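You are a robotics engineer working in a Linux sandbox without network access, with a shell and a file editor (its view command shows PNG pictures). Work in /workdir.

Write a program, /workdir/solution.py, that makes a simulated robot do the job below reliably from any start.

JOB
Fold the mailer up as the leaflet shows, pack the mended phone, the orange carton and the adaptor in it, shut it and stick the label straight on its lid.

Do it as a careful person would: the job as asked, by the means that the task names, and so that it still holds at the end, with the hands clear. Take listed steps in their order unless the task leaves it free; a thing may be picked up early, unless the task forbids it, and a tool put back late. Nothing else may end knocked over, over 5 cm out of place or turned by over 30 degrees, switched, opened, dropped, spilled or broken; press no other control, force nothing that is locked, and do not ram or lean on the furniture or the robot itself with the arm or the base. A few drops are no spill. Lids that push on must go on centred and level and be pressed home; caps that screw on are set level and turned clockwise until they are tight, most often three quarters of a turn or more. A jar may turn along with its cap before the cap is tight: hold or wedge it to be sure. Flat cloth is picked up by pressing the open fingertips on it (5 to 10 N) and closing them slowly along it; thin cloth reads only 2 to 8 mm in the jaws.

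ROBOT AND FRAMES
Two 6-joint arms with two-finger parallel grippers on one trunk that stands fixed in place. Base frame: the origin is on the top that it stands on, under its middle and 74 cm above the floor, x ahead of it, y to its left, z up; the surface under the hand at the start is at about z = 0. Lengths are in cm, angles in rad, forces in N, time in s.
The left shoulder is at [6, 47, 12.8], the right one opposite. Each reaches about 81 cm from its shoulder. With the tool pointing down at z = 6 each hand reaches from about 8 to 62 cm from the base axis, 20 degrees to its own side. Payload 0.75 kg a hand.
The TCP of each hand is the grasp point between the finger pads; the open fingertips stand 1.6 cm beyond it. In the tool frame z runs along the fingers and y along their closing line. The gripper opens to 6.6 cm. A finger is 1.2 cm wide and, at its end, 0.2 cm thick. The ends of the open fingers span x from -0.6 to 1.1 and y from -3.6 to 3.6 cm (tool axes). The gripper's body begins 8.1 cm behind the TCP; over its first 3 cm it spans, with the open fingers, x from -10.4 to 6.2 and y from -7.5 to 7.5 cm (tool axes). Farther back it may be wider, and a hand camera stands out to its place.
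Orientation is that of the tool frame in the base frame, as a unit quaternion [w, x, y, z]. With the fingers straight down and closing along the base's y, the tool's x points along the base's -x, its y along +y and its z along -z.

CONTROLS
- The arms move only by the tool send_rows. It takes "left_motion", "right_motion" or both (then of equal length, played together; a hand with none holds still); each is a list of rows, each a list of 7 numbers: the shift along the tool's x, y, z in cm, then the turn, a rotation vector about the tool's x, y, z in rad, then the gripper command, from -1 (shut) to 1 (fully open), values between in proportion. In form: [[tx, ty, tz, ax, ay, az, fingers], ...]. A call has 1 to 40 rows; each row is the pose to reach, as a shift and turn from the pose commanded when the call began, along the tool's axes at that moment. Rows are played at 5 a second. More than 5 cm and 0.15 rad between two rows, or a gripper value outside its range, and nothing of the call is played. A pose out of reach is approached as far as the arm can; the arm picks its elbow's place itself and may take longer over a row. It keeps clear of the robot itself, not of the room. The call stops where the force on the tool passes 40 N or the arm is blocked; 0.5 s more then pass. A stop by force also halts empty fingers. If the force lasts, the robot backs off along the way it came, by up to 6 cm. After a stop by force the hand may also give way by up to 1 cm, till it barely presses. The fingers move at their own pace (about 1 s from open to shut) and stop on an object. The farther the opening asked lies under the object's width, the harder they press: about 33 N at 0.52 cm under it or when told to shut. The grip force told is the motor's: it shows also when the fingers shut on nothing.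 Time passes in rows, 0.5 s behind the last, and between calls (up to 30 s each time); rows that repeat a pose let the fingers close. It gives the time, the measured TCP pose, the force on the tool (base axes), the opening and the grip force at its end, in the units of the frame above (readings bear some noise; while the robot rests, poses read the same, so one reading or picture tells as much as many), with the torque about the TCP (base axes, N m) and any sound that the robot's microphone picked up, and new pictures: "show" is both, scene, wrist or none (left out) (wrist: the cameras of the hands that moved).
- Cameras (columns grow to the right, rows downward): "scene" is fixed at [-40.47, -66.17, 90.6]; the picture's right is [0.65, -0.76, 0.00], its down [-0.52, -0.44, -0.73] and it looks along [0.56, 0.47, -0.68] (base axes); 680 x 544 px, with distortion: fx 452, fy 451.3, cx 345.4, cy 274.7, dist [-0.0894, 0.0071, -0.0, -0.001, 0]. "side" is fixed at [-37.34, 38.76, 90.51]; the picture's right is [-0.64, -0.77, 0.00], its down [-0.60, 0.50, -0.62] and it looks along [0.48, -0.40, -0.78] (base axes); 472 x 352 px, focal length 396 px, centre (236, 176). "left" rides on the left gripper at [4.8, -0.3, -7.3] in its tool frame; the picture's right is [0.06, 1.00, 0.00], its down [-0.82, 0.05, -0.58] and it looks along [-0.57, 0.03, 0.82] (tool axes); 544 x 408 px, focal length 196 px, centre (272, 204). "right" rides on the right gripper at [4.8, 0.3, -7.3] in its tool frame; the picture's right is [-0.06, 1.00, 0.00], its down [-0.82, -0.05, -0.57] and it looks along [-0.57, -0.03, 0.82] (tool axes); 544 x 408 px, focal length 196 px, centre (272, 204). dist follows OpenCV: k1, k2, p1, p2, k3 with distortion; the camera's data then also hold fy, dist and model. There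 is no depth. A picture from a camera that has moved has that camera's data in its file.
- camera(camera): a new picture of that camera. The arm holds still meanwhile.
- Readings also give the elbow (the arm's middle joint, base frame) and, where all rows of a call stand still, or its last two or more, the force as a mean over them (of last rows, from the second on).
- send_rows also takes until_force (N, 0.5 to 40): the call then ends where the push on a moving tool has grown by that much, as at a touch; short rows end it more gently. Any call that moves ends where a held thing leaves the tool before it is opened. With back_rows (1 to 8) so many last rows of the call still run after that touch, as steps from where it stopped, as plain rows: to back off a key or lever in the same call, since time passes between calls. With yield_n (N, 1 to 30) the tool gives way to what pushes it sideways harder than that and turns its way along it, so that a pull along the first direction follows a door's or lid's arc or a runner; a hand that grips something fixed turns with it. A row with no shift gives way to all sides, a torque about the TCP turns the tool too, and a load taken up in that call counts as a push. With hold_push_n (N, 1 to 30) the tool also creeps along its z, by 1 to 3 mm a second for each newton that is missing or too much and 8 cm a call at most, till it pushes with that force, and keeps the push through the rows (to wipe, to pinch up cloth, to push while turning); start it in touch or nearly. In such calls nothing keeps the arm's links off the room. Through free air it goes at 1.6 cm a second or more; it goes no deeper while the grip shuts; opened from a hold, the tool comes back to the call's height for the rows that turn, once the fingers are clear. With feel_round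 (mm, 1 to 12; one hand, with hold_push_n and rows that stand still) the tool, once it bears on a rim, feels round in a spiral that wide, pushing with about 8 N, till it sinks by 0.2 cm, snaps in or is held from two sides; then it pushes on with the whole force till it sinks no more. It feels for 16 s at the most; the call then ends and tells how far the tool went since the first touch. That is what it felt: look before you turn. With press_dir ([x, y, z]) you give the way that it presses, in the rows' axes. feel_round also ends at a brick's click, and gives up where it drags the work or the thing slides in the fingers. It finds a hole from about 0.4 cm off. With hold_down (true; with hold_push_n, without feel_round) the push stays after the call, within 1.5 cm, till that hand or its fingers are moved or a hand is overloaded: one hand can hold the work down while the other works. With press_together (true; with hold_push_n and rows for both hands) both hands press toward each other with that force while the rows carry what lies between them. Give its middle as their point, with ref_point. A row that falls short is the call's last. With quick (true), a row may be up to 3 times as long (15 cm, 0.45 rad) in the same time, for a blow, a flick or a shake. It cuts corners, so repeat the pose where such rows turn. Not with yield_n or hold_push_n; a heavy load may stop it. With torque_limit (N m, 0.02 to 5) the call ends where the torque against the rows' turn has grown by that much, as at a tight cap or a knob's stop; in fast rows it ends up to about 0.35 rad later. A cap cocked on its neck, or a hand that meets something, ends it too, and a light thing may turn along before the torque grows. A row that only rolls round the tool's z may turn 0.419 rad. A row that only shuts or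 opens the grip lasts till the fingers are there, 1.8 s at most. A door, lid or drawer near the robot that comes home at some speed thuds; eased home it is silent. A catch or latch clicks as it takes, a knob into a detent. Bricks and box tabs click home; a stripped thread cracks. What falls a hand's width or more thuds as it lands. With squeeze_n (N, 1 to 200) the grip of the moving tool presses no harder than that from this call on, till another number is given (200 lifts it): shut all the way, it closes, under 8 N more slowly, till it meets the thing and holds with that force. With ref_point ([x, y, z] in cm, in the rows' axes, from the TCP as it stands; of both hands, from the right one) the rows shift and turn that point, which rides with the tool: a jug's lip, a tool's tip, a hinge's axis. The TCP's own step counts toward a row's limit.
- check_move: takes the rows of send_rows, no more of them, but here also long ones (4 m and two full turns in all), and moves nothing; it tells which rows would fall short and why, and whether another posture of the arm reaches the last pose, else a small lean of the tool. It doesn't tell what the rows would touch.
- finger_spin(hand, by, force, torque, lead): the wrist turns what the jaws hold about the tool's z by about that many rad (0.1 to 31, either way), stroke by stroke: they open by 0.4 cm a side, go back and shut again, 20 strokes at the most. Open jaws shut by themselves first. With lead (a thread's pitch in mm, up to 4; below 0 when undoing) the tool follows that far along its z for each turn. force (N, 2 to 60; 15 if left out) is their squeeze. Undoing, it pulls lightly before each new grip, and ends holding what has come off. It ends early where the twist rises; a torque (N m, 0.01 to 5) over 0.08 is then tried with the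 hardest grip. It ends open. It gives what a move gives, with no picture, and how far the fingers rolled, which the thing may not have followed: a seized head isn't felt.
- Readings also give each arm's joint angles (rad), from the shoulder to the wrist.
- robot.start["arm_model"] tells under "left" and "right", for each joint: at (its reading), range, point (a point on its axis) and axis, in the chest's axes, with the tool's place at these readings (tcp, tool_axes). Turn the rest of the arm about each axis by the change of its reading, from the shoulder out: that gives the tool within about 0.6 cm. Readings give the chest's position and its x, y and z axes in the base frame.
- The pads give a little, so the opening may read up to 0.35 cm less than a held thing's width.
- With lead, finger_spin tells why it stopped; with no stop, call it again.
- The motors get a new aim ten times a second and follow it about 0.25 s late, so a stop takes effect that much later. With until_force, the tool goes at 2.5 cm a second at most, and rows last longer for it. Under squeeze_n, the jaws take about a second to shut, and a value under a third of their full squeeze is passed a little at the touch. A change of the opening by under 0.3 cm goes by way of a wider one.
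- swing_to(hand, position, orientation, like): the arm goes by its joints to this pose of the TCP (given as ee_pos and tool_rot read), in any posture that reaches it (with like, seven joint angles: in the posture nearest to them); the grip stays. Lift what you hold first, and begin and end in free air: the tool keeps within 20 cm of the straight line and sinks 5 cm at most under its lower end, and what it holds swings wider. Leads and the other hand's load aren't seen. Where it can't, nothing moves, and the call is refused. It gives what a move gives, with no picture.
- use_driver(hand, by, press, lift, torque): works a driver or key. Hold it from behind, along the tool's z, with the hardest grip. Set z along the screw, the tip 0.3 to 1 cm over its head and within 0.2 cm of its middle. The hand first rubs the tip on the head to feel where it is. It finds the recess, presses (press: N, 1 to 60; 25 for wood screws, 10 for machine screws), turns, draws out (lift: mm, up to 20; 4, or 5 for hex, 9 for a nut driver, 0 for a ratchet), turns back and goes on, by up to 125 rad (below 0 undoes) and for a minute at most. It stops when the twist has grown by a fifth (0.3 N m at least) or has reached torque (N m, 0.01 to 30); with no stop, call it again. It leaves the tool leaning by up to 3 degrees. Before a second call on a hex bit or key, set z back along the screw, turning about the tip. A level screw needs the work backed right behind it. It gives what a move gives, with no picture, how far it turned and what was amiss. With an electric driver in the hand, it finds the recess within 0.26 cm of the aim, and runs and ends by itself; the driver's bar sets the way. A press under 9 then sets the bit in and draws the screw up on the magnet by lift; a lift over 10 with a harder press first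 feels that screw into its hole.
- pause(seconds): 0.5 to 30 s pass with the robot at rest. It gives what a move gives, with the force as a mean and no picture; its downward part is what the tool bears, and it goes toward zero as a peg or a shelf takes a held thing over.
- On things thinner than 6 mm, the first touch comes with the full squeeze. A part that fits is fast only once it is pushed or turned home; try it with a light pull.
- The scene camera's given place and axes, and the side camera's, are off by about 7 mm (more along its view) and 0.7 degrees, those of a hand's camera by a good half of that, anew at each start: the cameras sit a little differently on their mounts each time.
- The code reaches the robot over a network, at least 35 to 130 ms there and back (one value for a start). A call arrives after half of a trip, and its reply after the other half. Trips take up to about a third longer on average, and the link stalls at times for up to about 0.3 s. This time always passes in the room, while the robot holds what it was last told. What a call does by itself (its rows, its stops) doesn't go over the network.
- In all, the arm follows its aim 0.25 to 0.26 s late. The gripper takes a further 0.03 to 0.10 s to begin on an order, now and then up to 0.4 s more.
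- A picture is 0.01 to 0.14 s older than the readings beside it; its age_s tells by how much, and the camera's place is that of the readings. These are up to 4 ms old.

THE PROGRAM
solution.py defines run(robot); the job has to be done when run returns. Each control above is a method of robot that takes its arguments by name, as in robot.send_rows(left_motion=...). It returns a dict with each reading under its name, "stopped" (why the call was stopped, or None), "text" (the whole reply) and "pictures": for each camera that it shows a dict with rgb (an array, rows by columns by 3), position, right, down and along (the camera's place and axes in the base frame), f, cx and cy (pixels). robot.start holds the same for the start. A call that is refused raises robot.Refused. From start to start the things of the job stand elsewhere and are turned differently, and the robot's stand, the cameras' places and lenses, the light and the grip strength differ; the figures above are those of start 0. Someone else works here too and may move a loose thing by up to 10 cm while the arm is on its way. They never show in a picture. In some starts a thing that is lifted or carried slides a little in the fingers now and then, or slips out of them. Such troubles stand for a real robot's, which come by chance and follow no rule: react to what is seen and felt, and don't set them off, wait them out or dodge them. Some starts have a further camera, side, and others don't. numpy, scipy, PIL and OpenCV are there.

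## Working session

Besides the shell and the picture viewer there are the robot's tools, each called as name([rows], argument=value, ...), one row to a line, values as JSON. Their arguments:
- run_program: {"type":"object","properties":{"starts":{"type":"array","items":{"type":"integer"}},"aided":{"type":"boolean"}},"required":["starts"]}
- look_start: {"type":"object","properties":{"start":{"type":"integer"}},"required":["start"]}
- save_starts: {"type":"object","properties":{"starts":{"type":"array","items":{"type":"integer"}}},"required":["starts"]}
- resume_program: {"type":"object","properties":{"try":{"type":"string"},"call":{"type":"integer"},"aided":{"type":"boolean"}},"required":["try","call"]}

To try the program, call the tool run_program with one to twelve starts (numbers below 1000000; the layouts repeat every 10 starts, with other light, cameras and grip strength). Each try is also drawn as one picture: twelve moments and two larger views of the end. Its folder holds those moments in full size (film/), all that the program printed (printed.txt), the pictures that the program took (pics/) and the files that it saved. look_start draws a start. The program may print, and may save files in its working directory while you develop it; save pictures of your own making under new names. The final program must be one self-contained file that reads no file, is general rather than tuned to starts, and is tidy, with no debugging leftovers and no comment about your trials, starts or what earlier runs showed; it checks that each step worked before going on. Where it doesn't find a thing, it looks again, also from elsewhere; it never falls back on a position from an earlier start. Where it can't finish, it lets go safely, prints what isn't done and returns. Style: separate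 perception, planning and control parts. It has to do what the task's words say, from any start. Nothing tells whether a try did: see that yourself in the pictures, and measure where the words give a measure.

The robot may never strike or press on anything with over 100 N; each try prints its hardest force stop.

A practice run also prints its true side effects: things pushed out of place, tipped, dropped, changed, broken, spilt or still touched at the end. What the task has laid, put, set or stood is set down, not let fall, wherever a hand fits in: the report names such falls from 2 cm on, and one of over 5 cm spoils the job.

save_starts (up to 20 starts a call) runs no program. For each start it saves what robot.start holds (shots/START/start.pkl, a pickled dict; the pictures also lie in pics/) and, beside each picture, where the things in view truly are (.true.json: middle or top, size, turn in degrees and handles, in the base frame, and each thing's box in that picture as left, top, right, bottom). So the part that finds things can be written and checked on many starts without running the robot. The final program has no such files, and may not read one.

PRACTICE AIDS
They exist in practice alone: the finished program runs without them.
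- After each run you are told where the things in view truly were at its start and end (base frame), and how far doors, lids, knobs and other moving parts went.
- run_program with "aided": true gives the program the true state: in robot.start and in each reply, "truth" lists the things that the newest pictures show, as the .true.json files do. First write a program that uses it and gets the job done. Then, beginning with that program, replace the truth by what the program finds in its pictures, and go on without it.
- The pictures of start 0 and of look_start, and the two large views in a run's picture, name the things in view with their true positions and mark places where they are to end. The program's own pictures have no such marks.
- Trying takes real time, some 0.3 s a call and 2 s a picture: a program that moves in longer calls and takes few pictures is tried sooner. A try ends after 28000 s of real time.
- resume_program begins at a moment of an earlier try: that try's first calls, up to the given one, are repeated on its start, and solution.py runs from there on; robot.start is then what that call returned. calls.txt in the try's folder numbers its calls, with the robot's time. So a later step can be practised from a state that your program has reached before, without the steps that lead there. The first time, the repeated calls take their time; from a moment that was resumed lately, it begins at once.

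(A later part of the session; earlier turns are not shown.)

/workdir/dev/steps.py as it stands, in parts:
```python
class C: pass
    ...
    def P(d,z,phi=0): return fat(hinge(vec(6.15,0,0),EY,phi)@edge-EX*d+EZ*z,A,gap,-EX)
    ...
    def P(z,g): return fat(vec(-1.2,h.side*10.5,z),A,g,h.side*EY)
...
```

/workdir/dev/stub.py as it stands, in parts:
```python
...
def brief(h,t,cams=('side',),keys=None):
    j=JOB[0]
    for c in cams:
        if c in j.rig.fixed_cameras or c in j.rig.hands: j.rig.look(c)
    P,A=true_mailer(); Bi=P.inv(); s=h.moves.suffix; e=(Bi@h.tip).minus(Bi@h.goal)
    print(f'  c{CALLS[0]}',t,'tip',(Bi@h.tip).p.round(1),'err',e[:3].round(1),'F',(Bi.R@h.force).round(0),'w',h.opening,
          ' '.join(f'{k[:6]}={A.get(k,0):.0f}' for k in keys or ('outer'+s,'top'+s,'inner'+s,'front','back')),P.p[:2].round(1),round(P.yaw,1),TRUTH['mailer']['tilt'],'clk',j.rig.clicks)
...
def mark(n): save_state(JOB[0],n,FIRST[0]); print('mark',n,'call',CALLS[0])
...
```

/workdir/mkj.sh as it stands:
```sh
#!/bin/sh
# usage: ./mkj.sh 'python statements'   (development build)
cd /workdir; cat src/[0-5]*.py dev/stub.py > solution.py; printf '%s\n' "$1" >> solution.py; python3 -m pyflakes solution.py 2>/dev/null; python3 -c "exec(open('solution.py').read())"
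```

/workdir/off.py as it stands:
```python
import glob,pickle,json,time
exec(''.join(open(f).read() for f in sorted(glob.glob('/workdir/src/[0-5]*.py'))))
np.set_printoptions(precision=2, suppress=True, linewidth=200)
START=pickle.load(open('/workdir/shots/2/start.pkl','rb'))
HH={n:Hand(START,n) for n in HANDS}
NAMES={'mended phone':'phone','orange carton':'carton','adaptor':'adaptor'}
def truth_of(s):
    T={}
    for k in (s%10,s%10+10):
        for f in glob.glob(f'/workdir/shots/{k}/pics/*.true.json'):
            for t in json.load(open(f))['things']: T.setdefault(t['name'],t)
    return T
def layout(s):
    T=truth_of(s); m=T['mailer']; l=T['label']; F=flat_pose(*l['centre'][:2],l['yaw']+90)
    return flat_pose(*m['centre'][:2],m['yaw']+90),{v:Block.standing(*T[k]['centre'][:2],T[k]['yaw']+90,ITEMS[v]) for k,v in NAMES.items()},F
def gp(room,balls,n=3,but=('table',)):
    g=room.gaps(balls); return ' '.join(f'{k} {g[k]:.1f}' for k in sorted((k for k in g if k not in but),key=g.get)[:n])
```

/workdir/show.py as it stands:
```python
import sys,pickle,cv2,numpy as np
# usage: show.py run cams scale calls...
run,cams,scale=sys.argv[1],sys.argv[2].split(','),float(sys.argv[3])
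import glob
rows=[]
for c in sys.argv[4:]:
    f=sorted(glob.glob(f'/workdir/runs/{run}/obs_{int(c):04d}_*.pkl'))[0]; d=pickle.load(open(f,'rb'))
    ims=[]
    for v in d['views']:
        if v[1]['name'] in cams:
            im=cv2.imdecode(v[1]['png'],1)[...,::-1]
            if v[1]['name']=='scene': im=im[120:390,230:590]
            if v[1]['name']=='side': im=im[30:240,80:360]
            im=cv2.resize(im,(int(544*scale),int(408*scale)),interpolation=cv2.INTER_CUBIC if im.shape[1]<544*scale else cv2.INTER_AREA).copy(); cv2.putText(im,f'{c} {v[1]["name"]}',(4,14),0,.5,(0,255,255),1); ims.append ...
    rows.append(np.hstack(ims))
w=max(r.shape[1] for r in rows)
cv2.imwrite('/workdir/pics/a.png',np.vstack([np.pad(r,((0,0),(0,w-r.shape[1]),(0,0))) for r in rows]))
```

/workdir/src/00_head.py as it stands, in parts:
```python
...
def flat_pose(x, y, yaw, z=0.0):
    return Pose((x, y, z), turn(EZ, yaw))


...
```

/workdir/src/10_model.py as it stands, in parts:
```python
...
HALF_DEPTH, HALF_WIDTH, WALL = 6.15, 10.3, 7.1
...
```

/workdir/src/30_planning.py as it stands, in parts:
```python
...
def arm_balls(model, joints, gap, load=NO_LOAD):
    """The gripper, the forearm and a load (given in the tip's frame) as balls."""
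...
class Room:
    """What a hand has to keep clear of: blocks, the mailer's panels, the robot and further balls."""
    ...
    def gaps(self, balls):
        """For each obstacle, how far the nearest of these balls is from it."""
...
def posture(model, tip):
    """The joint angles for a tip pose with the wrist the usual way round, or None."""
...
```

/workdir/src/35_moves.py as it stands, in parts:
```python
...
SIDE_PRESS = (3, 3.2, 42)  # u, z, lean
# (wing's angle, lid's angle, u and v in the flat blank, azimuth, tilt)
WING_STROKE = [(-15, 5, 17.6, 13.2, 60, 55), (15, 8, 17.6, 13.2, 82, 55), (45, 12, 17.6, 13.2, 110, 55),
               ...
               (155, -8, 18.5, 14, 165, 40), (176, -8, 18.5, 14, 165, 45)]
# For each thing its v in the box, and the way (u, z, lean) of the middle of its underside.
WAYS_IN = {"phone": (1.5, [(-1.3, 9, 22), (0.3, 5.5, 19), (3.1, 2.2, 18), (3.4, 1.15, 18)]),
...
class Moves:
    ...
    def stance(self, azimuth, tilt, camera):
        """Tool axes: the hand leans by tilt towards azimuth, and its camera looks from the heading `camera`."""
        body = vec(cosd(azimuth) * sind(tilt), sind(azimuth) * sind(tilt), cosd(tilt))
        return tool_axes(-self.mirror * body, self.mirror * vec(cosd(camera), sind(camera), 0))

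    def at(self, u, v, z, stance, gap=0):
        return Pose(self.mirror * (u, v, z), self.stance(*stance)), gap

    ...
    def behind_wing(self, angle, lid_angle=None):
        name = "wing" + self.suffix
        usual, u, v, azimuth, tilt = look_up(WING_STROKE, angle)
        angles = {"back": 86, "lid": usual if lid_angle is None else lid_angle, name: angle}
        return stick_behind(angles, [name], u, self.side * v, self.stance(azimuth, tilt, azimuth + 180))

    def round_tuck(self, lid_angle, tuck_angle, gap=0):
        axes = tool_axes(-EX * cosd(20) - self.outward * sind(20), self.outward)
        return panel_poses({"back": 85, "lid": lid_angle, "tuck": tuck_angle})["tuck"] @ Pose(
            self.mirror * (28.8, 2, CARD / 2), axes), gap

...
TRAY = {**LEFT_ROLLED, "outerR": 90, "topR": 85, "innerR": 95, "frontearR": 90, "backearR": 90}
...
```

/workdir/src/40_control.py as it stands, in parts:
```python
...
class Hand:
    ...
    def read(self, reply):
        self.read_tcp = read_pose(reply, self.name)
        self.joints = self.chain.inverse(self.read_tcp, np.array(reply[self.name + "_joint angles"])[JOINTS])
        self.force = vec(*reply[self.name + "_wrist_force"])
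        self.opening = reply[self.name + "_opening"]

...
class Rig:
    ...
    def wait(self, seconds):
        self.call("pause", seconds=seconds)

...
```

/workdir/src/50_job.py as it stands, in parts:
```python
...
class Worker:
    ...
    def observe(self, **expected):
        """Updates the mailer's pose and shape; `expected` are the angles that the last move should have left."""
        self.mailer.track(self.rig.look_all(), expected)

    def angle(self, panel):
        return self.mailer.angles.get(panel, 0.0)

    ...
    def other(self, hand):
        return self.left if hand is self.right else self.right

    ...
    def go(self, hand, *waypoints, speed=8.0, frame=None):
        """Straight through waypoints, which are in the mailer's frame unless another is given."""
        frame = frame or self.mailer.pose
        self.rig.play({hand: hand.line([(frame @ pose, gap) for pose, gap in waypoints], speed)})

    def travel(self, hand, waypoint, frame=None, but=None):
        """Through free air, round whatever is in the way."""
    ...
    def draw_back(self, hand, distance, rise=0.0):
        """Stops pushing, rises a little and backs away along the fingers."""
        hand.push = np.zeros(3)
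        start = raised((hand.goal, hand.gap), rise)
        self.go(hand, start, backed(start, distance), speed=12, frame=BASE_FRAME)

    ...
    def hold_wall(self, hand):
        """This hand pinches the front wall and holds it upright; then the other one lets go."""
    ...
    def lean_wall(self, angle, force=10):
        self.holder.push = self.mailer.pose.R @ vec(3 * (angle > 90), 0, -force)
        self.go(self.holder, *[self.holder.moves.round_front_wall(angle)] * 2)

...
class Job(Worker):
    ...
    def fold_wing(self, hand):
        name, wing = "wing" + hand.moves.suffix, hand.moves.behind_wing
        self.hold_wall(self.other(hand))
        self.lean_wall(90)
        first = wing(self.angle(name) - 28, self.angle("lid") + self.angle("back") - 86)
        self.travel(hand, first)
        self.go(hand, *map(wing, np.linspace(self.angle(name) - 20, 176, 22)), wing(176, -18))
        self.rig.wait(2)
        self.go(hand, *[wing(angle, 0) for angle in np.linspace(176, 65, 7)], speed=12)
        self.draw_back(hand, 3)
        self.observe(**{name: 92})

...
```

```bash
cd /workdir && python3 - <<'E'
p='/workdir/src/35_moves.py'; s=open(p).read()
a=s.index("# (wing's angle, lid's angle, u and v"); b=s.index("# For each thing its v")
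s=s[:a]+'''# (wing's angle, lid's angle, u and v in the flat blank, stance)
WING_STROKE = [(-15, 8, 17.6, 13.8, 45, 50, 170), (15, 10, 17.6, 13.8, 50, 50, 170), (45, 16, 17.8, 13.9, 65, 35, 155),
               (75, 18, 18, 13.9, 85, 27, 150), (105, 12, 18.3, 13.8, 120, 27, 125), (135, 0, 18.3, 13.8, 140, 27, 120),
               (155, -8, 18.3, 13.8, 150, 35, 120), (176, -8, 18.3, 13.8, 165, 45, 120)]
'''+s[b:]
s=s.replace("usual, u, v, azimuth, tilt = look_up","usual, u, v, *stance = look_up").replace("self.stance(azimuth, tilt, azimuth + 180))","self.stance(*stance))")
open(p,'w').write(s)
E
cat > dev/x1.py <<'E'
def EXP(self):
    for hand in (self.right,self.left):
        name, wing = "wing" + hand.moves.suffix, hand.moves.behind_wing
        K=('back','lid',name,'tuck'); C=('side','scene',hand.name)
        self.hold_wall(self.other(hand)); self.lean_wall(90)
        first = wing(self.angle(name) - 28, self.angle("lid") + self.angle("back") - 86)
        self.travel(hand, first)
        A=np.linspace(-20,176,22)
        for part,sp in ((A[:9],2.5),(A[9:12],2.5),(A[12:15],2.5),(A[15:18],6),(A[18:],6)):
            self.go(hand,*map(wing,part),speed=sp); brief(hand,round(part[-1]),C,K)
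        self.go(hand, wing(176, -18)); self.rig.wait(2); brief(hand,'end',C,K)
        self.go(hand, *[wing(angle, 0) for angle in np.linspace(176, 65, 7)], speed=12)
        self.draw_back(hand, 3); self.observe()
    mark(16)
E
./mkj.sh "RESUME='089_start2/state_14.pkl'
$(cat dev/x1.py)"
```

```text
(no output)
```

resume_program(try="089_start2", call=336, aided=true)

```text
start 2: the program ran to its end; ended at 506 s after 74 calls; force stops 0; side effects: send box front is still touched; picture: runs/095_start2/film.png
truly, at the start (base frame, cm): mailer middle [19.9, -4.8, 0.2], turned -102.0 degrees; mended phone middle [6.2, 21.9, 0.8], turned -108.0 degrees; mailer inside top [20.3, -4.9, 0.3], turned -102.0 degrees; orange carton middle [6.2, 33.3, 0.8], turned -110.0 degrees; adaptor middle [27.7, 23.9, 1.1], turned -108.0 degrees; label middle [24.0, -46.6, 7.5], turned -78.0 degrees; mailer lid middle [38.7, -8.9, 0.2], turned to -0.0 degrees (shut 90.0, open 0.0); mailer back wall middle [29.4, -6.9, 0.2], turned to -0.0 degrees (shut 90.0, open 0.0); mailer right lid wing middle [36.2, -20.5, 0.2], turned to 0.0 degrees (shut 90.0, open 0.0); mailer right back ear middle [26.6, -19.3, 0.2], turned to 0.0 degrees (shut 90.0, open 0.0); mailer tuck flap middle [47.7, -10.9, 0.2], turned to -0.0 degrees (shut 90.0, open 0.0); mailer left lid wing middle [41.3, 2.6, 0.2], turned to 0.0 degrees (shut 90.0, open 0.0); mailer left inner wall middle [24.6, 16.3, 0.2], turned to 0.0 degrees (shut 90.0, open 0.0); mailer right outer wall middle [17.0, -18.4, 0.2], turned to 0.0 degrees (shut 90.0, open 0.0); mailer left back ear middle [32.0, 5.6, 0.2], turned to 0.0 degrees (shut 90.0, open 0.0); mailer left wall top middle [23.7, 12.5,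 0.2], turned to 0.0 degrees (shut 90.0, open 0.0)
truly, at the end (base frame, cm): mailer middle [24.4, 5.4, 0.2], turned -94.0 degrees; mended phone middle [6.2, 21.9, 0.8], turned -108.0 degrees; mailer inside top [24.8, 5.4, 0.3], turned -94.0 degrees; orange carton middle [6.2, 33.3, 0.8], turned -110.0 degrees; adaptor middle [30.2, 34.1, 1.1], turned -120.0 degrees; label middle [24.0, -46.6, 7.5], turned -78.0 degrees; mailer right front ear middle [20.3, -4.3, 3.6], turned to 89.5 degrees (shut 90.0, open 0.0); mailer left lid wing middle [30.1, 13.8, 13.5], turned to 100.0 degrees (shut 90.0, open 0.0); mailer right wall top middle [23.7, -4.6, 7.3], turned to 87.8 degrees (shut 90.0, open 0.0); mailer front wall middle [18.2, 5.9, 3.7], turned to 89.5 degrees (shut 90.0, open 0.0); mailer right inner wall middle [23.7, -4.2, 3.8], turned to 91.6 degrees (shut 90.0, open 0.0); mailer right outer wall middle [23.7, -4.9, 3.7], turned to 89.6 degrees (shut 90.0, open 0.0); mailer left wall top middle [25.1, 15.4, 7.3], turned to 86.9 degrees (shut 90.0, open 0.0); mailer right back ear middle [27.4, -4.8, 3.8], turned to 89.7 degrees (shut 90.0, open 0.0); mailer right lid wing middle [28.8, -3.7, 13.5], turned to 99.6 degrees (shut 90.0, open 0.0); mailer left back ear middle [28.8, 15.1, 3.8], turned to 89.7 degrees (shut 90.0, open 0.0)
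truly, parts that move: mailer lid turns from 90 (shut) to 0 (open) degrees: -0 at the start, -13 to 0.3 on the way, -11.7 at the end; mailer back wall turns from 90 (shut) to 0 (open) degrees: -0 at the start, -0 to 84.6 on the way, 84 at the end; mailer right lid wing turns from 90 (shut) to 0 (open) degrees: 0 at the start, 0 to 172 on the way, 99.6 at the end; mailer right back ear turns from 90 (shut) to 0 (open) degrees: 0 at the start, 0 to 89.7 on the way, 89.7 at the end; mailer tuck flap turns from 90 (shut) to 0 (open) degrees: -0 at the start, -0 to -0 on the way, -0 at the end; mailer left lid wing turns from 90 (shut) to 0 (open) degrees: 0 at the start, 0 to 172 on the way, 100 at the end; mailer left inner wall turns from 90 (shut) to 0 (open) degrees: 0 at the start, 0 to 92.5 on the way, 92.5 at the end; mailer right outer wall turns from 90 (shut) to 0 (open) degrees: 0 at the start, 0 to 89.6 on the way, 89.6 at the end
  c343 55 tip [  3.2 -12.3  11.2] err [ 0.5 -0.1  0.2] F [10.  8. -0.] w 0.0 back=85 lid=-0 wingR=46 tuck=-0 [23.7  5.7] -4.0 0 clk 4
  c347 83 tip [  2.1 -10.6  10.9] err [ 0.5 -0.3 -0.1] F [ 7. 10. -1.] w 0.0 back=85 lid=-0 wingR=73 tuck=-0 [23.7  5.7] -4.0 1 clk 4
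  c351 111 tip [ 1.7 -8.4 11.8] err [-0.  -0.1 -0. ] F [ -3. -10.  -2.] w 0.0 back=85 lid=0 wingR=104 tuck=-0 [23.9  5.8] -3.0 0 clk 4
  c355 139 tip [ 3.4 -6.2 12.6] err [-0.2  0.2  0. ] F [ -3. -13.  -2.] w 0.0 back=85 lid=-3 wingR=136 tuck=-0 [23.9  5.9] -2.0 0 clk 4
  c359 176 tip [ 6.5 -4.6 12.3] err [-0.3  0.2  0. ] F [ -4. -15.  -1.] w 0.0 back=84 lid=-6 wingR=172 tuck=-0 [24.   5.9] -2.0 0 clk 4
  c364 end tip [ 7.2 -4.5 12.2] err [-0.6  0.4  0.1] F [ -5. -13.   2.] w 0.0 back=84 lid=-12 wingR=172 tuck=-0 [24.   5.9] -2.0 0 clk 4
  c370 [24.   5.9] -2 t0 back=84 wingR=100 backearR=90 wingL=7 innerL=92 outerR=90 backearL=90 topL=87 topR=88 innerR=92 outerL=90 front=89 frontearL=90 frontearR=90 
  c383 55 tip [ 3.2 12.4 11. ] err [0.3 0.2 0.1] F [10. -4. -1.] w 0.0 back=84 lid=-2 wingL=54 tuck=-0 [23.7  5.9] 0.0 0 clk 4
  c387 83 tip [ 2.1 10.5 11. ] err [0.3 0.2 0. ] F [ 8. -6.  0.] w 0.0 back=84 lid=-2 wingL=85 tuck=-0 [23.7  5.9] 0.0 0 clk 4
  c391 111 tip [ 2.   8.2 11.9] err [ 0.1 -0.   0.1] F [-4.  9. -3.] w 0.0 back=84 lid=-0 wingL=110 tuck=-0 [23.9  5.8] -1.0 0 clk 4
  c395 139 tip [ 3.8  6.1 12.7] err [-0.1 -0.1  0.1] F [-5.  9. -3.] w 0.0 back=84 lid=-2 wingL=140 tuck=-0 [23.9  5.8] -1.0 0 clk 4
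  c399 176 tip [ 6.7  4.9 12.3] err [-0.2 -0.2  0. ] F [-4.  9. -2.] w 0.0 back=84 lid=-7 wingL=172 tuck=-0 [24.1  5.6] -3.0 0 clk 4
  c404 end tip [ 7.2  4.8 12.3] err [-0.2 -0.6  0.2] F [-5.  3.  3.] w 0.0 back=84 lid=-12 wingL=172 tuck=-0 [24.4  5.4] -4.0 0 clk 4
  c410 [24.4  5.4] -4 t0 lid=-12 wingL=100 
mark 16 call 410
```

```bash
cd /workdir && python3 - <<'E'
p='/workdir/src/50_job.py'; s=open(p).read()
s=s.replace('''        self.go(hand, *map(wing, np.linspace(self.angle(name) - 20, 176, 22)), wing(176, -18))
        self.rig.wait(2)
''','''        self.go(hand, *map(wing, np.arange(min(self.angle(name) - 20, 100), 115, 9)), speed=2.5)
        self.go(hand, *map(wing, np.linspace(120, 176, 7)), wing(176, -13), speed=6)
        self.rig.wait(1)
''').replace("self.observe(**{name: 92})","self.observe(**{name: 97})")
open(p,'w').write(s)
E
./mkj.sh "RESUME='095_start2/state_16.pkl'"
```

```text
(no output)
```

resume_program(try="095_start2", call=410, aided=true)

```text
start 2: the program ran to its end; ended at 680 s after 146 calls; force stops 1, the hardest at 40 N; side effects: none; picture: runs/096_start2/film.png
truly, at the start (base frame, cm): mailer middle [19.9, -4.8, 0.2], turned -102.0 degrees; mended phone middle [6.2, 21.9, 0.8], turned -108.0 degrees; mailer inside top [20.3, -4.9, 0.3], turned -102.0 degrees; orange carton middle [6.2, 33.3, 0.8], turned -110.0 degrees; adaptor middle [27.7, 23.9, 1.1], turned -108.0 degrees; label middle [24.0, -46.6, 7.5], turned -78.0 degrees; mailer lid middle [38.7, -8.9, 0.2], turned to -0.0 degrees (shut 90.0, open 0.0); mailer back wall middle [29.4, -6.9, 0.2], turned to -0.0 degrees (shut 90.0, open 0.0); mailer right lid wing middle [36.2, -20.5, 0.2], turned to 0.0 degrees (shut 90.0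, open 0.0); mailer right back ear middle [26.6, -19.3, 0.2], turned to 0.0 degrees (shut 90.0, open 0.0); mailer tuck flap middle [47.7, -10.9, 0.2], turned to -0.0 degrees (shut 90.0, open 0.0); mailer left lid wing middle [41.3, 2.6, 0.2], turned to 0.0 degrees (shut 90.0, open 0.0); mailer left inner wall middle [24.6, 16.3, 0.2], turned to 0.0 degrees (shut 90.0, open 0.0); mailer right outer wall middle [17.0, -18.4, 0.2], turned to 0.0 degrees (shut 90.0, open 0.0); mailer left back ear middle [32.0, 5.6, 0.2], turned to 0.0 degrees (shut 90.0, open 0.0); mailer left wall top middle [23.7, 12.5, 0.2], turned to 0.0 degrees (shut 90.0, open 0.0)
truly, at the end (base frame, cm): mailer middle [29.7, 2.6, 0.2], turned -90.0 degrees; mended phone middle [32.6, 2.8, 1.1], turned 178.0 degrees; mailer inside top [30.1, 2.6, 0.3], turned -90.0 degrees; orange carton middle [28.2, 6.4, 1.9], turned 178.0 degrees; adaptor middle [28.2, -1.2, 2.1], turned 178.0 degrees; label middle [24.0, -46.6, 7.5], turned -78.0 degrees; mailer left lid wing middle [29.7, 11.4, 8.8], turned to 99.4 degrees (shut 90.0, open 0.0); mailer left wall top middle [29.6, 12.6, 7.3], turned to 85.4 degrees (shut 90.0, open 0.0); label feeder middle [27.7, -45.8, 3.8], turned -78.0 degrees; mailer left front ear middle [25.9, 12.6, 3.8], turned to 89.5 degrees (shut 90.0, open 0.0); mailer left outer wall middle [29.6, 12.9, 3.7], turned to 89.6 degrees (shut 90.0, open 0.0); mailer tuck flap middle [23.5, 2.6, 15.2], turned to 25.1 degrees (shut 90.0, open 0.0); mailer left inner wall middle [29.6, 12.2, 3.8], turned to 94.0 degrees (shut 90.0, open 0.0); mailer right lid wing middle [29.8, -6.2, 8.8], turned to 99.3 degrees (shut 90.0, open 0.0); mailer right wall top middle [29.7, -7.4, 7.3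], turned to 86.2 degrees (shut 90.0, open 0.0); mailer lid middle [31.4, 2.6, 10.9], turned to 55.3 degrees (shut 90.0, open 0.0)
truly, parts that move: mailer lid turns from 90 (shut) to 0 (open) degrees: -0 at the start, -13 to 92.4 on the way, 55.3 at the end; mailer back wall turns from 90 (shut) to 0 (open) degrees: -0 at the start, -0 to 90.4 on the way, 86.6 at the end; mailer right lid wing turns from 90 (shut) to 0 (open) degrees: 0 at the start, 0 to 172 on the way, 99.3 at the end; mailer right back ear turns from 90 (shut) to 0 (open) degrees: 0 at the start, 0 to 89.6 on the way, 89.6 at the end; mailer tuck flap turns from 90 (shut) to 0 (open) degrees: -0 at the start, -0 to 77.8 on the way, 25.1 at the end; mailer left lid wing turns from 90 (shut) to 0 (open) degrees: 0 at the start, 0 to 172 on the way, 99.4 at the end; mailer left inner wall turns from 90 (shut) to 0 (open) degrees: 0 at the start, 0 to 94 on the way, 94 at the end; mailer right outer wall turns from 90 (shut) to 0 (open) degrees: 0 at the start, 0 to 89.6 on the way, 89.6 at the end
## 16 fold the tuck flap c410 0s
  c416 [24.3  5.4] -4 t2 back=84 wingR=100 backearR=90 wingL=100 innerL=92 outerR=90 backearL=90 topL=87 topR=88 innerR=92 outerL=90 front=90 frontearL=90 frontearR=90 
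   >> call 419 stopped in row 23 (left hand): the force on the tool passed its limit at 40 N (the reading [[9.9, -9.3, 3.3], [1.6, 10.1, 15.0]] -> [[-0.1, -0.6, 0.4], [-1.6, -4.5, -2.9]]
fold the tuck flap: a move ended early: stopped in row 23 (left hand): the force on the tool passed its limit at 40 N (the readings are from after the stop) (hand on the other arm); the commanded pose is now the measured one.
  c427 [24.4  5.2] -4 t0 lid=7 back=90 tuck=61 
## 17 bring the mailer to its pl c427 529s
  c434 [24.6  5.3] -4 t1  
  c439 [27.82  2.8 ] 0 t3 base=18 
## 18 pack the phone c439 534s
  c454 [28.   2.7] 0 t0 lid=4 tuck=39 
  c463 [28.1  2.6] 0 t0 lid=7 back=84 front=86 
## 19 pack the carton c463 564s
  c480 [28.1  2.6] 0 t0  
  c489 [28.1  2.6] 0 t0  
## 20 pack the adaptor c489 596s
  c499 [28.1  2.6] 0 t0  
  c508 [28.1  2.6] 0 t0  
## 21 shut the lid c508 625s
  c513 [28.1  2.6] 0 t0  
  c522 [29.7  2.6] 0 t0 lid=53 back=87 tuck=27 
shut the lid: not yet as it should be.
  c532 [29.7  2.6] 0 t0  
  c537 [29.7  2.6] 0 t0  
  c546 [29.7  2.6] 0 t0  
shut the lid: not yet as it should be.
  c556 [29.7  2.6] 0 t0  
GIVEN UP 2 tries did not do it
mended phone [2.9 0.2 1.1] -2 0 [0.3, 1.9]; orange carton [-1.5  3.8  1.9] -2 22 [0.3, 3.5]; adaptor [-1.5 -3.8  2.1] -2 27 [0.3, 3.9]; label [ -5.7 -49.2   7.5] -78 0 [7.4, 7.6];
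```

```bash
cd /workdir && sed -n 229,300p dev/steps.py; python3 show.py 096_start2 scene,side,left 0.9 416 480 489; python3 - <<'E'
exec(open('/workdir/off.py').read())
h=HH['left']; P=flat_pose(24.3,5.4,-4); m=h.moves; o=HH['right']
for v,t,cam in ((6,25,90),(6,40,90),(7.5,40,90),(7.5,35,-90)):
  qo=posture(o.model,P@o.moves.at(-HALF_DEPTH,v,5.3,(90,t,cam))[0]); ob=arm_balls(o.model,qo,0)
  out=[]
  for a in (0,40,80,100,116):
    w=m.round_tuck(-5,a); q=posture(h.model,P@w[0])
    room=Room({},P,{**TRAY,'back':85,'lid':-5,'tuck':a,'wingL':100,'wingR':100},[ob]); out.append(round(float(room.gaps(arm_balls(h.model,q,0))['robot']),1))
  print(v,t,cam,qo.round(2),out,gp(Room({},P,TRAY),ob[4:],4))
for a in (0,40,80,100,116):
    w=m.round_tuck(-5,a); q=posture(h.model,P@w[0]); print(a,w[0].p.round(1),q.round(2),gp(Room({},P,{**TRAY,'back':85,'lid':-5,'tuck':a,'wingL':100,'wingR':100}),arm_balls(h.model,q,0)[4:],4))
E
```

```text
def tuck_pose(h,lid,a,t,cam,back=0,v=4.5,r=3):
    side=vec(0,h.side,0); A=tool_axes(-(EX*cosd(t)+side*sind(t)),cam*(side*cosd(t)-EX*sind(t)))
    return panel_poses({'back':85,'lid':lid,'tuck':a})['tuck']@Pose((25.2+r,h.side*v,.15),A)@Pose((0,0,-back))
def s_hold(h,lean=87,f=10):
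    s_grip(h); h.push=vec(0,0,-f); go(h,PW(h,lean,6),PW(h,lean,6))
def s_tuck(h,top=112,bend=-45):
    def T(l,a,b=0): return tuck_pose(h,l,a,20,1,b,2,3.6)
    l0=NOW['lid'][0]; a0=NOW['tuck'][0]
    travel(h,T(l0,a0,5),4); go(h,T(l0,a0)); go(h,(T(l0,a0),0),T(l0,a0),T(l0,a0)); lidtell(h,'pinch')
    go(h,*[T(l0+(bend-l0)*k,a0+(top-a0)*k) for k in np.linspace(0,1,9)]); lidtell(h,'twisted')
    go(h,*[T(bend*(1-.5*k),top*(1-.45*k)) for k in np.linspace(0,1,5)],(T(bend*.5,top*.55),4),T(bend*.5,top*.55,5)); lidtell(h,'rest')
def travel(h,T,gap=None,frame=None,load=NO_LOAD,skip=None):
    gap=h.gap if gap is None else gap; T=(frame or C.B)@T; q=h.posture(T); assert q is not None,'no posture'
    rm=room(h); rm.blocks.pop(skip,None)
    r=plan_route(h.model,h.wanted,q,max(gap,h.gap,h.opening),rm,load); assert r is not None,'no route '+gp(room(h),T,gap,0)+' / '+gp(room(h),h.goal,gap,0)
    assert C.rig.play({h:h.through(r,gap,22)})
# item bottom-centre path in the box: (u, z, lean back)
PUT={'mended phone':(-1.5,[(-1,9,20),(.5,5.5,17),(3.2,2,15),(3.35,.95,15)]),'orange carton':(4.3,[(-1.3,9,20),(-1.1,5.5,10),(-1.4,2.8,0),(-1.6,.9,-2)]),'adaptor':(-3.8,[(-1.3,9,20),(-1.1,5.5,10),(-1.4,2.8,0),(-1.7,.7,-1)])}
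def put_pose(name,u,z,lean,sg=1,up=.5):
    return Pose((u,PUT[name][0],z),turn(EY,-lean))@Pose((0,0,up),tool_axes(-EZ,sg*EY))
PUT={'mended phone':(1.5,[(-1.3,9,22),(.3,5.5,19),(3.1,2.2,18),(3.4,1.15,18)]),'orange carton':(4,[(-1.5,9,22),(-1.1,5.5,10),(-1.4,2.8,0),(-1.6,.8,-1)]),'adaptor':(-3.8,[(-1.5,9,22),(-1.1,5.5,10),(-1.4,2.8,0),(-1.7,.5,-1)])}
def items(): 
    Bi=C.B.inv(); print('   ',*[f"{n[:7]} {(Bi@vec(*TRUTH[n]['centre'])).round(1)} {wrap(TRUTH[n]['yaw']-C.B.yaw,180):.0f} t{TRUTH[n]['tilt']}" for n in PUT],mstate())
def s_pack(h,name):
    t=TRUTH[name]; P=flat_pose(*t['centre'][:2],t['yaw']); w,l,th=t['size']; gap=min(w+1.6,6.5); best=None
    rm=room(h); rm.blocks.pop(name)
    for sg in(1,-1):
        G=P@Pose((0,0,.5),tool_axes(-EZ,sg*EY)); q=h.posture(G)
        if q is None: continue
        g=rm.gaps(arm_balls(h.model,q,gap)); g.pop('table'); sc_=min(g.values(),default=0); sc_=min(sc_,2)+joint_margin(h.chain,q)
        if best is None or sc_>best[0]: best=sc_,G
    G=best[1]; travel(h,G.shifted(5*EZ),gap,Pose()); C.rig.look(h.name); C.rig.move(h,G,speed=6); C.rig.move(h,(G,0),G,G); print(name,'w',h.opening,h.tip.minus(G))
    C.rig.move(h,G.shifted(4*EZ),carrying=True)
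    load=np.array([(x,y,.5-th/2,th/2+.3) for x in np.linspace(-l/2+.8,l/2-.8,5) for y in(-w/2+.8,w/2-.8)])
    W=[put_pose(name,*p) for p in PUT[name][1]]
    travel(h,W[0],0,load=load,skip=name); upd(h.name)
    go(h,*W[1:-1],speed=6); go(h,W[-1],speed=3); lidtell(h,'down',h.name); items()
    T=W[-1].shifted(-.3*EX*(name=='mended phone')); go(h,(T,w+.6),T,T); upd(h.name); items()
    go(h,W[2].shifted(-.4*EX*(name=='mended phone')+.8*EZ),(W[1],3),W[0],speed=8); upd(h.name); items()
def s_nudge(h,name):
    t=TRUTH[name]; P=flat_pose(*t['centre'][:2],t['yaw']); out=unit((P.p-h.chain.points[0])*[1,1,0])
    d=P.R[:,1]*np.sign(P.R[:,1]@out)
    A=turn(np.cross(EZ,out),22)@tool_axes(-EZ,-out); s=P.p-d*(t['size'][1]/2+1.3)+EZ*.5
    travel(h,Pose(s+9*EZ,A),0,Pose()); assert C.rig.move(h,Pose(s,A),speed=6); assert C.rig.move(h,Pose(s+10*d,A),speed=6); C.rig.move(h,Pose(s+9.5*d,A),Pose(s+9*d+8*EZ,A)); C.rig.look(h.name); print(TRUTH[name])
SHUT=[(99,59,1.5,4.2,40),(92,88,2,4.3,40),(70,100,3,4.3,35),(45,110,4,4.2,25),(33,110,4,4,20),(22,100,4,3.3,15)]
def shut_pose(h,al,th,s,r,t,back=85,v=0,cam=1):
    P=panel_poses({'back':back,'lid':180-back-al,'tuck':th}); a=P['lid']@vec(25.2-s,v,0); b=P['tuck']@vec(25.2+r,v,0)
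    y=unit(a-b); z=np.cross(EY,y); z*=-np.sign(z[2]); side=h.side*EY
    return Pose((a+b)/2,tool_axes(z*cosd(t)-side*sind(t),cam*side)),np.linalg.norm(a-b)
def lid_pose(h,al,s,lean,t,gap,back=87,v=0):
    a=panel_poses({'back':back,'lid':180-back-al})['lid']@vec(25.2-s,v,-.15)
    return fat(a,turn(EY,-lean)@sc(h,90,t,90),gap,EX)
def s_shut(h):
    W=[shut_pose(h,*w) for w in SHUT]
    travel(h,W[0][0]@Pose((0,0,-4)),6); go(h,W[0],speed=6); lidtell(h,'on')
    for a,b in zip(SHUT,SHUT[1:]):
        go(h,*[shut_pose(h,*w) for w in np.linspace(a,b,4)[1:]],speed=6); lidtell(h,f'{b[:2]}')
    go(h,lid_pose(h,15,3.5,15,10,6.6),speed=5); lidtell(h,'15')
    go(h,lid_pose(h,8,3,8,5,6.6),lid_pose(h,0,3,0,0,6.6),speed=5); lidtell(h,'0')
    h.push=-12*EZ; go(h,here(h),here(h),here(h)); lidtell(h,'press')
    lift(C.rig,h,5); lidtell(h,'free'); C.rig.take(C.rig.robot.pause(seconds=20)); lidtell(h,'later')
def label_axes(az,e,cam):
    """label frame: x along the label away from the robot; fingers point to heading az, e below level"""
    d=vec(cosd(az)*cosd(e),sind(az)*cosd(e),-sind(e)); return tool_axes(d,cam*vec(-sind(az),cosd(az),0))
def lab(h,t,name=None):
    v=C.rig.look(h.name); T=TRUTH['label']; Fi=C.F.inv(); e=(Fi@h.tip).minus(Fi@h.goal)
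    print(t,'err',e[:3].round(1),'F',(Fi.R@h.force).round(0),'w',h.opening,{k:v for k,v in T.items() if k not in('name','box')})
6 25 90 [ 1.29  0.27  1.83  0.16  0.62 -0.32] [13.5, 7.6, 0.9, 0.7, 3.4] front -0.6 topR 0.6 innerR 0.7 outerR 1.2
6 40 90 [ 1.26  0.2   2.06  0.67  0.25 -0.84] [15.6, 11.3, 4.1, 3.9, 5.0] front -0.5 innerR -0.1 topR -0.1 outerR -0.0
7.5 40 90 [ 1.25  0.16  2.12  0.73  0.24 -0.92] [16.5, 12.5, 5.4, 5.2, 6.3] outerR -0.8 topR -0.8 innerR -0.5 front -0.5
7.5 35 -90 [1.25 0.17 2.07 0.44 0.34 2.52] [17.1, 15.7, 8.7, 5.6, 5.3] topR -0.6 front -0.5 outerR -0.5 innerR -0.4
0 [ 9.5  2.  22.5] [ 0.81  0.37  1.06  0.37  1.59 -0.78] tuck -0.2 wingL 4.3 lid 4.4 backearL 4.4
40 [ 7.   2.  22.1] [ 1.12  0.    1.67 -0.3   0.91 -0.5 ] tuck -0.2 outerL 4.3 innerL 4.5 lid 4.8
80 [ 5.5  2.  20.2] [ 1.41  0.01  2.1  -1.58  0.89  0.57] tuck -0.2 wingL 3.7 front 4.5 lid 4.7
100 [ 5.2  2.  19. ] [ 1.45  0.19  2.22 -1.99  1.22  0.91] tuck -0.2 wingL 2.3 front 3.9 topL 4.2
116 [ 5.4  2.  18. ] [ 1.42  0.39  2.23 -2.2   1.53  1.04] tuck -0.2 topL 1.3 innerL 1.4 wingL 1.7
```

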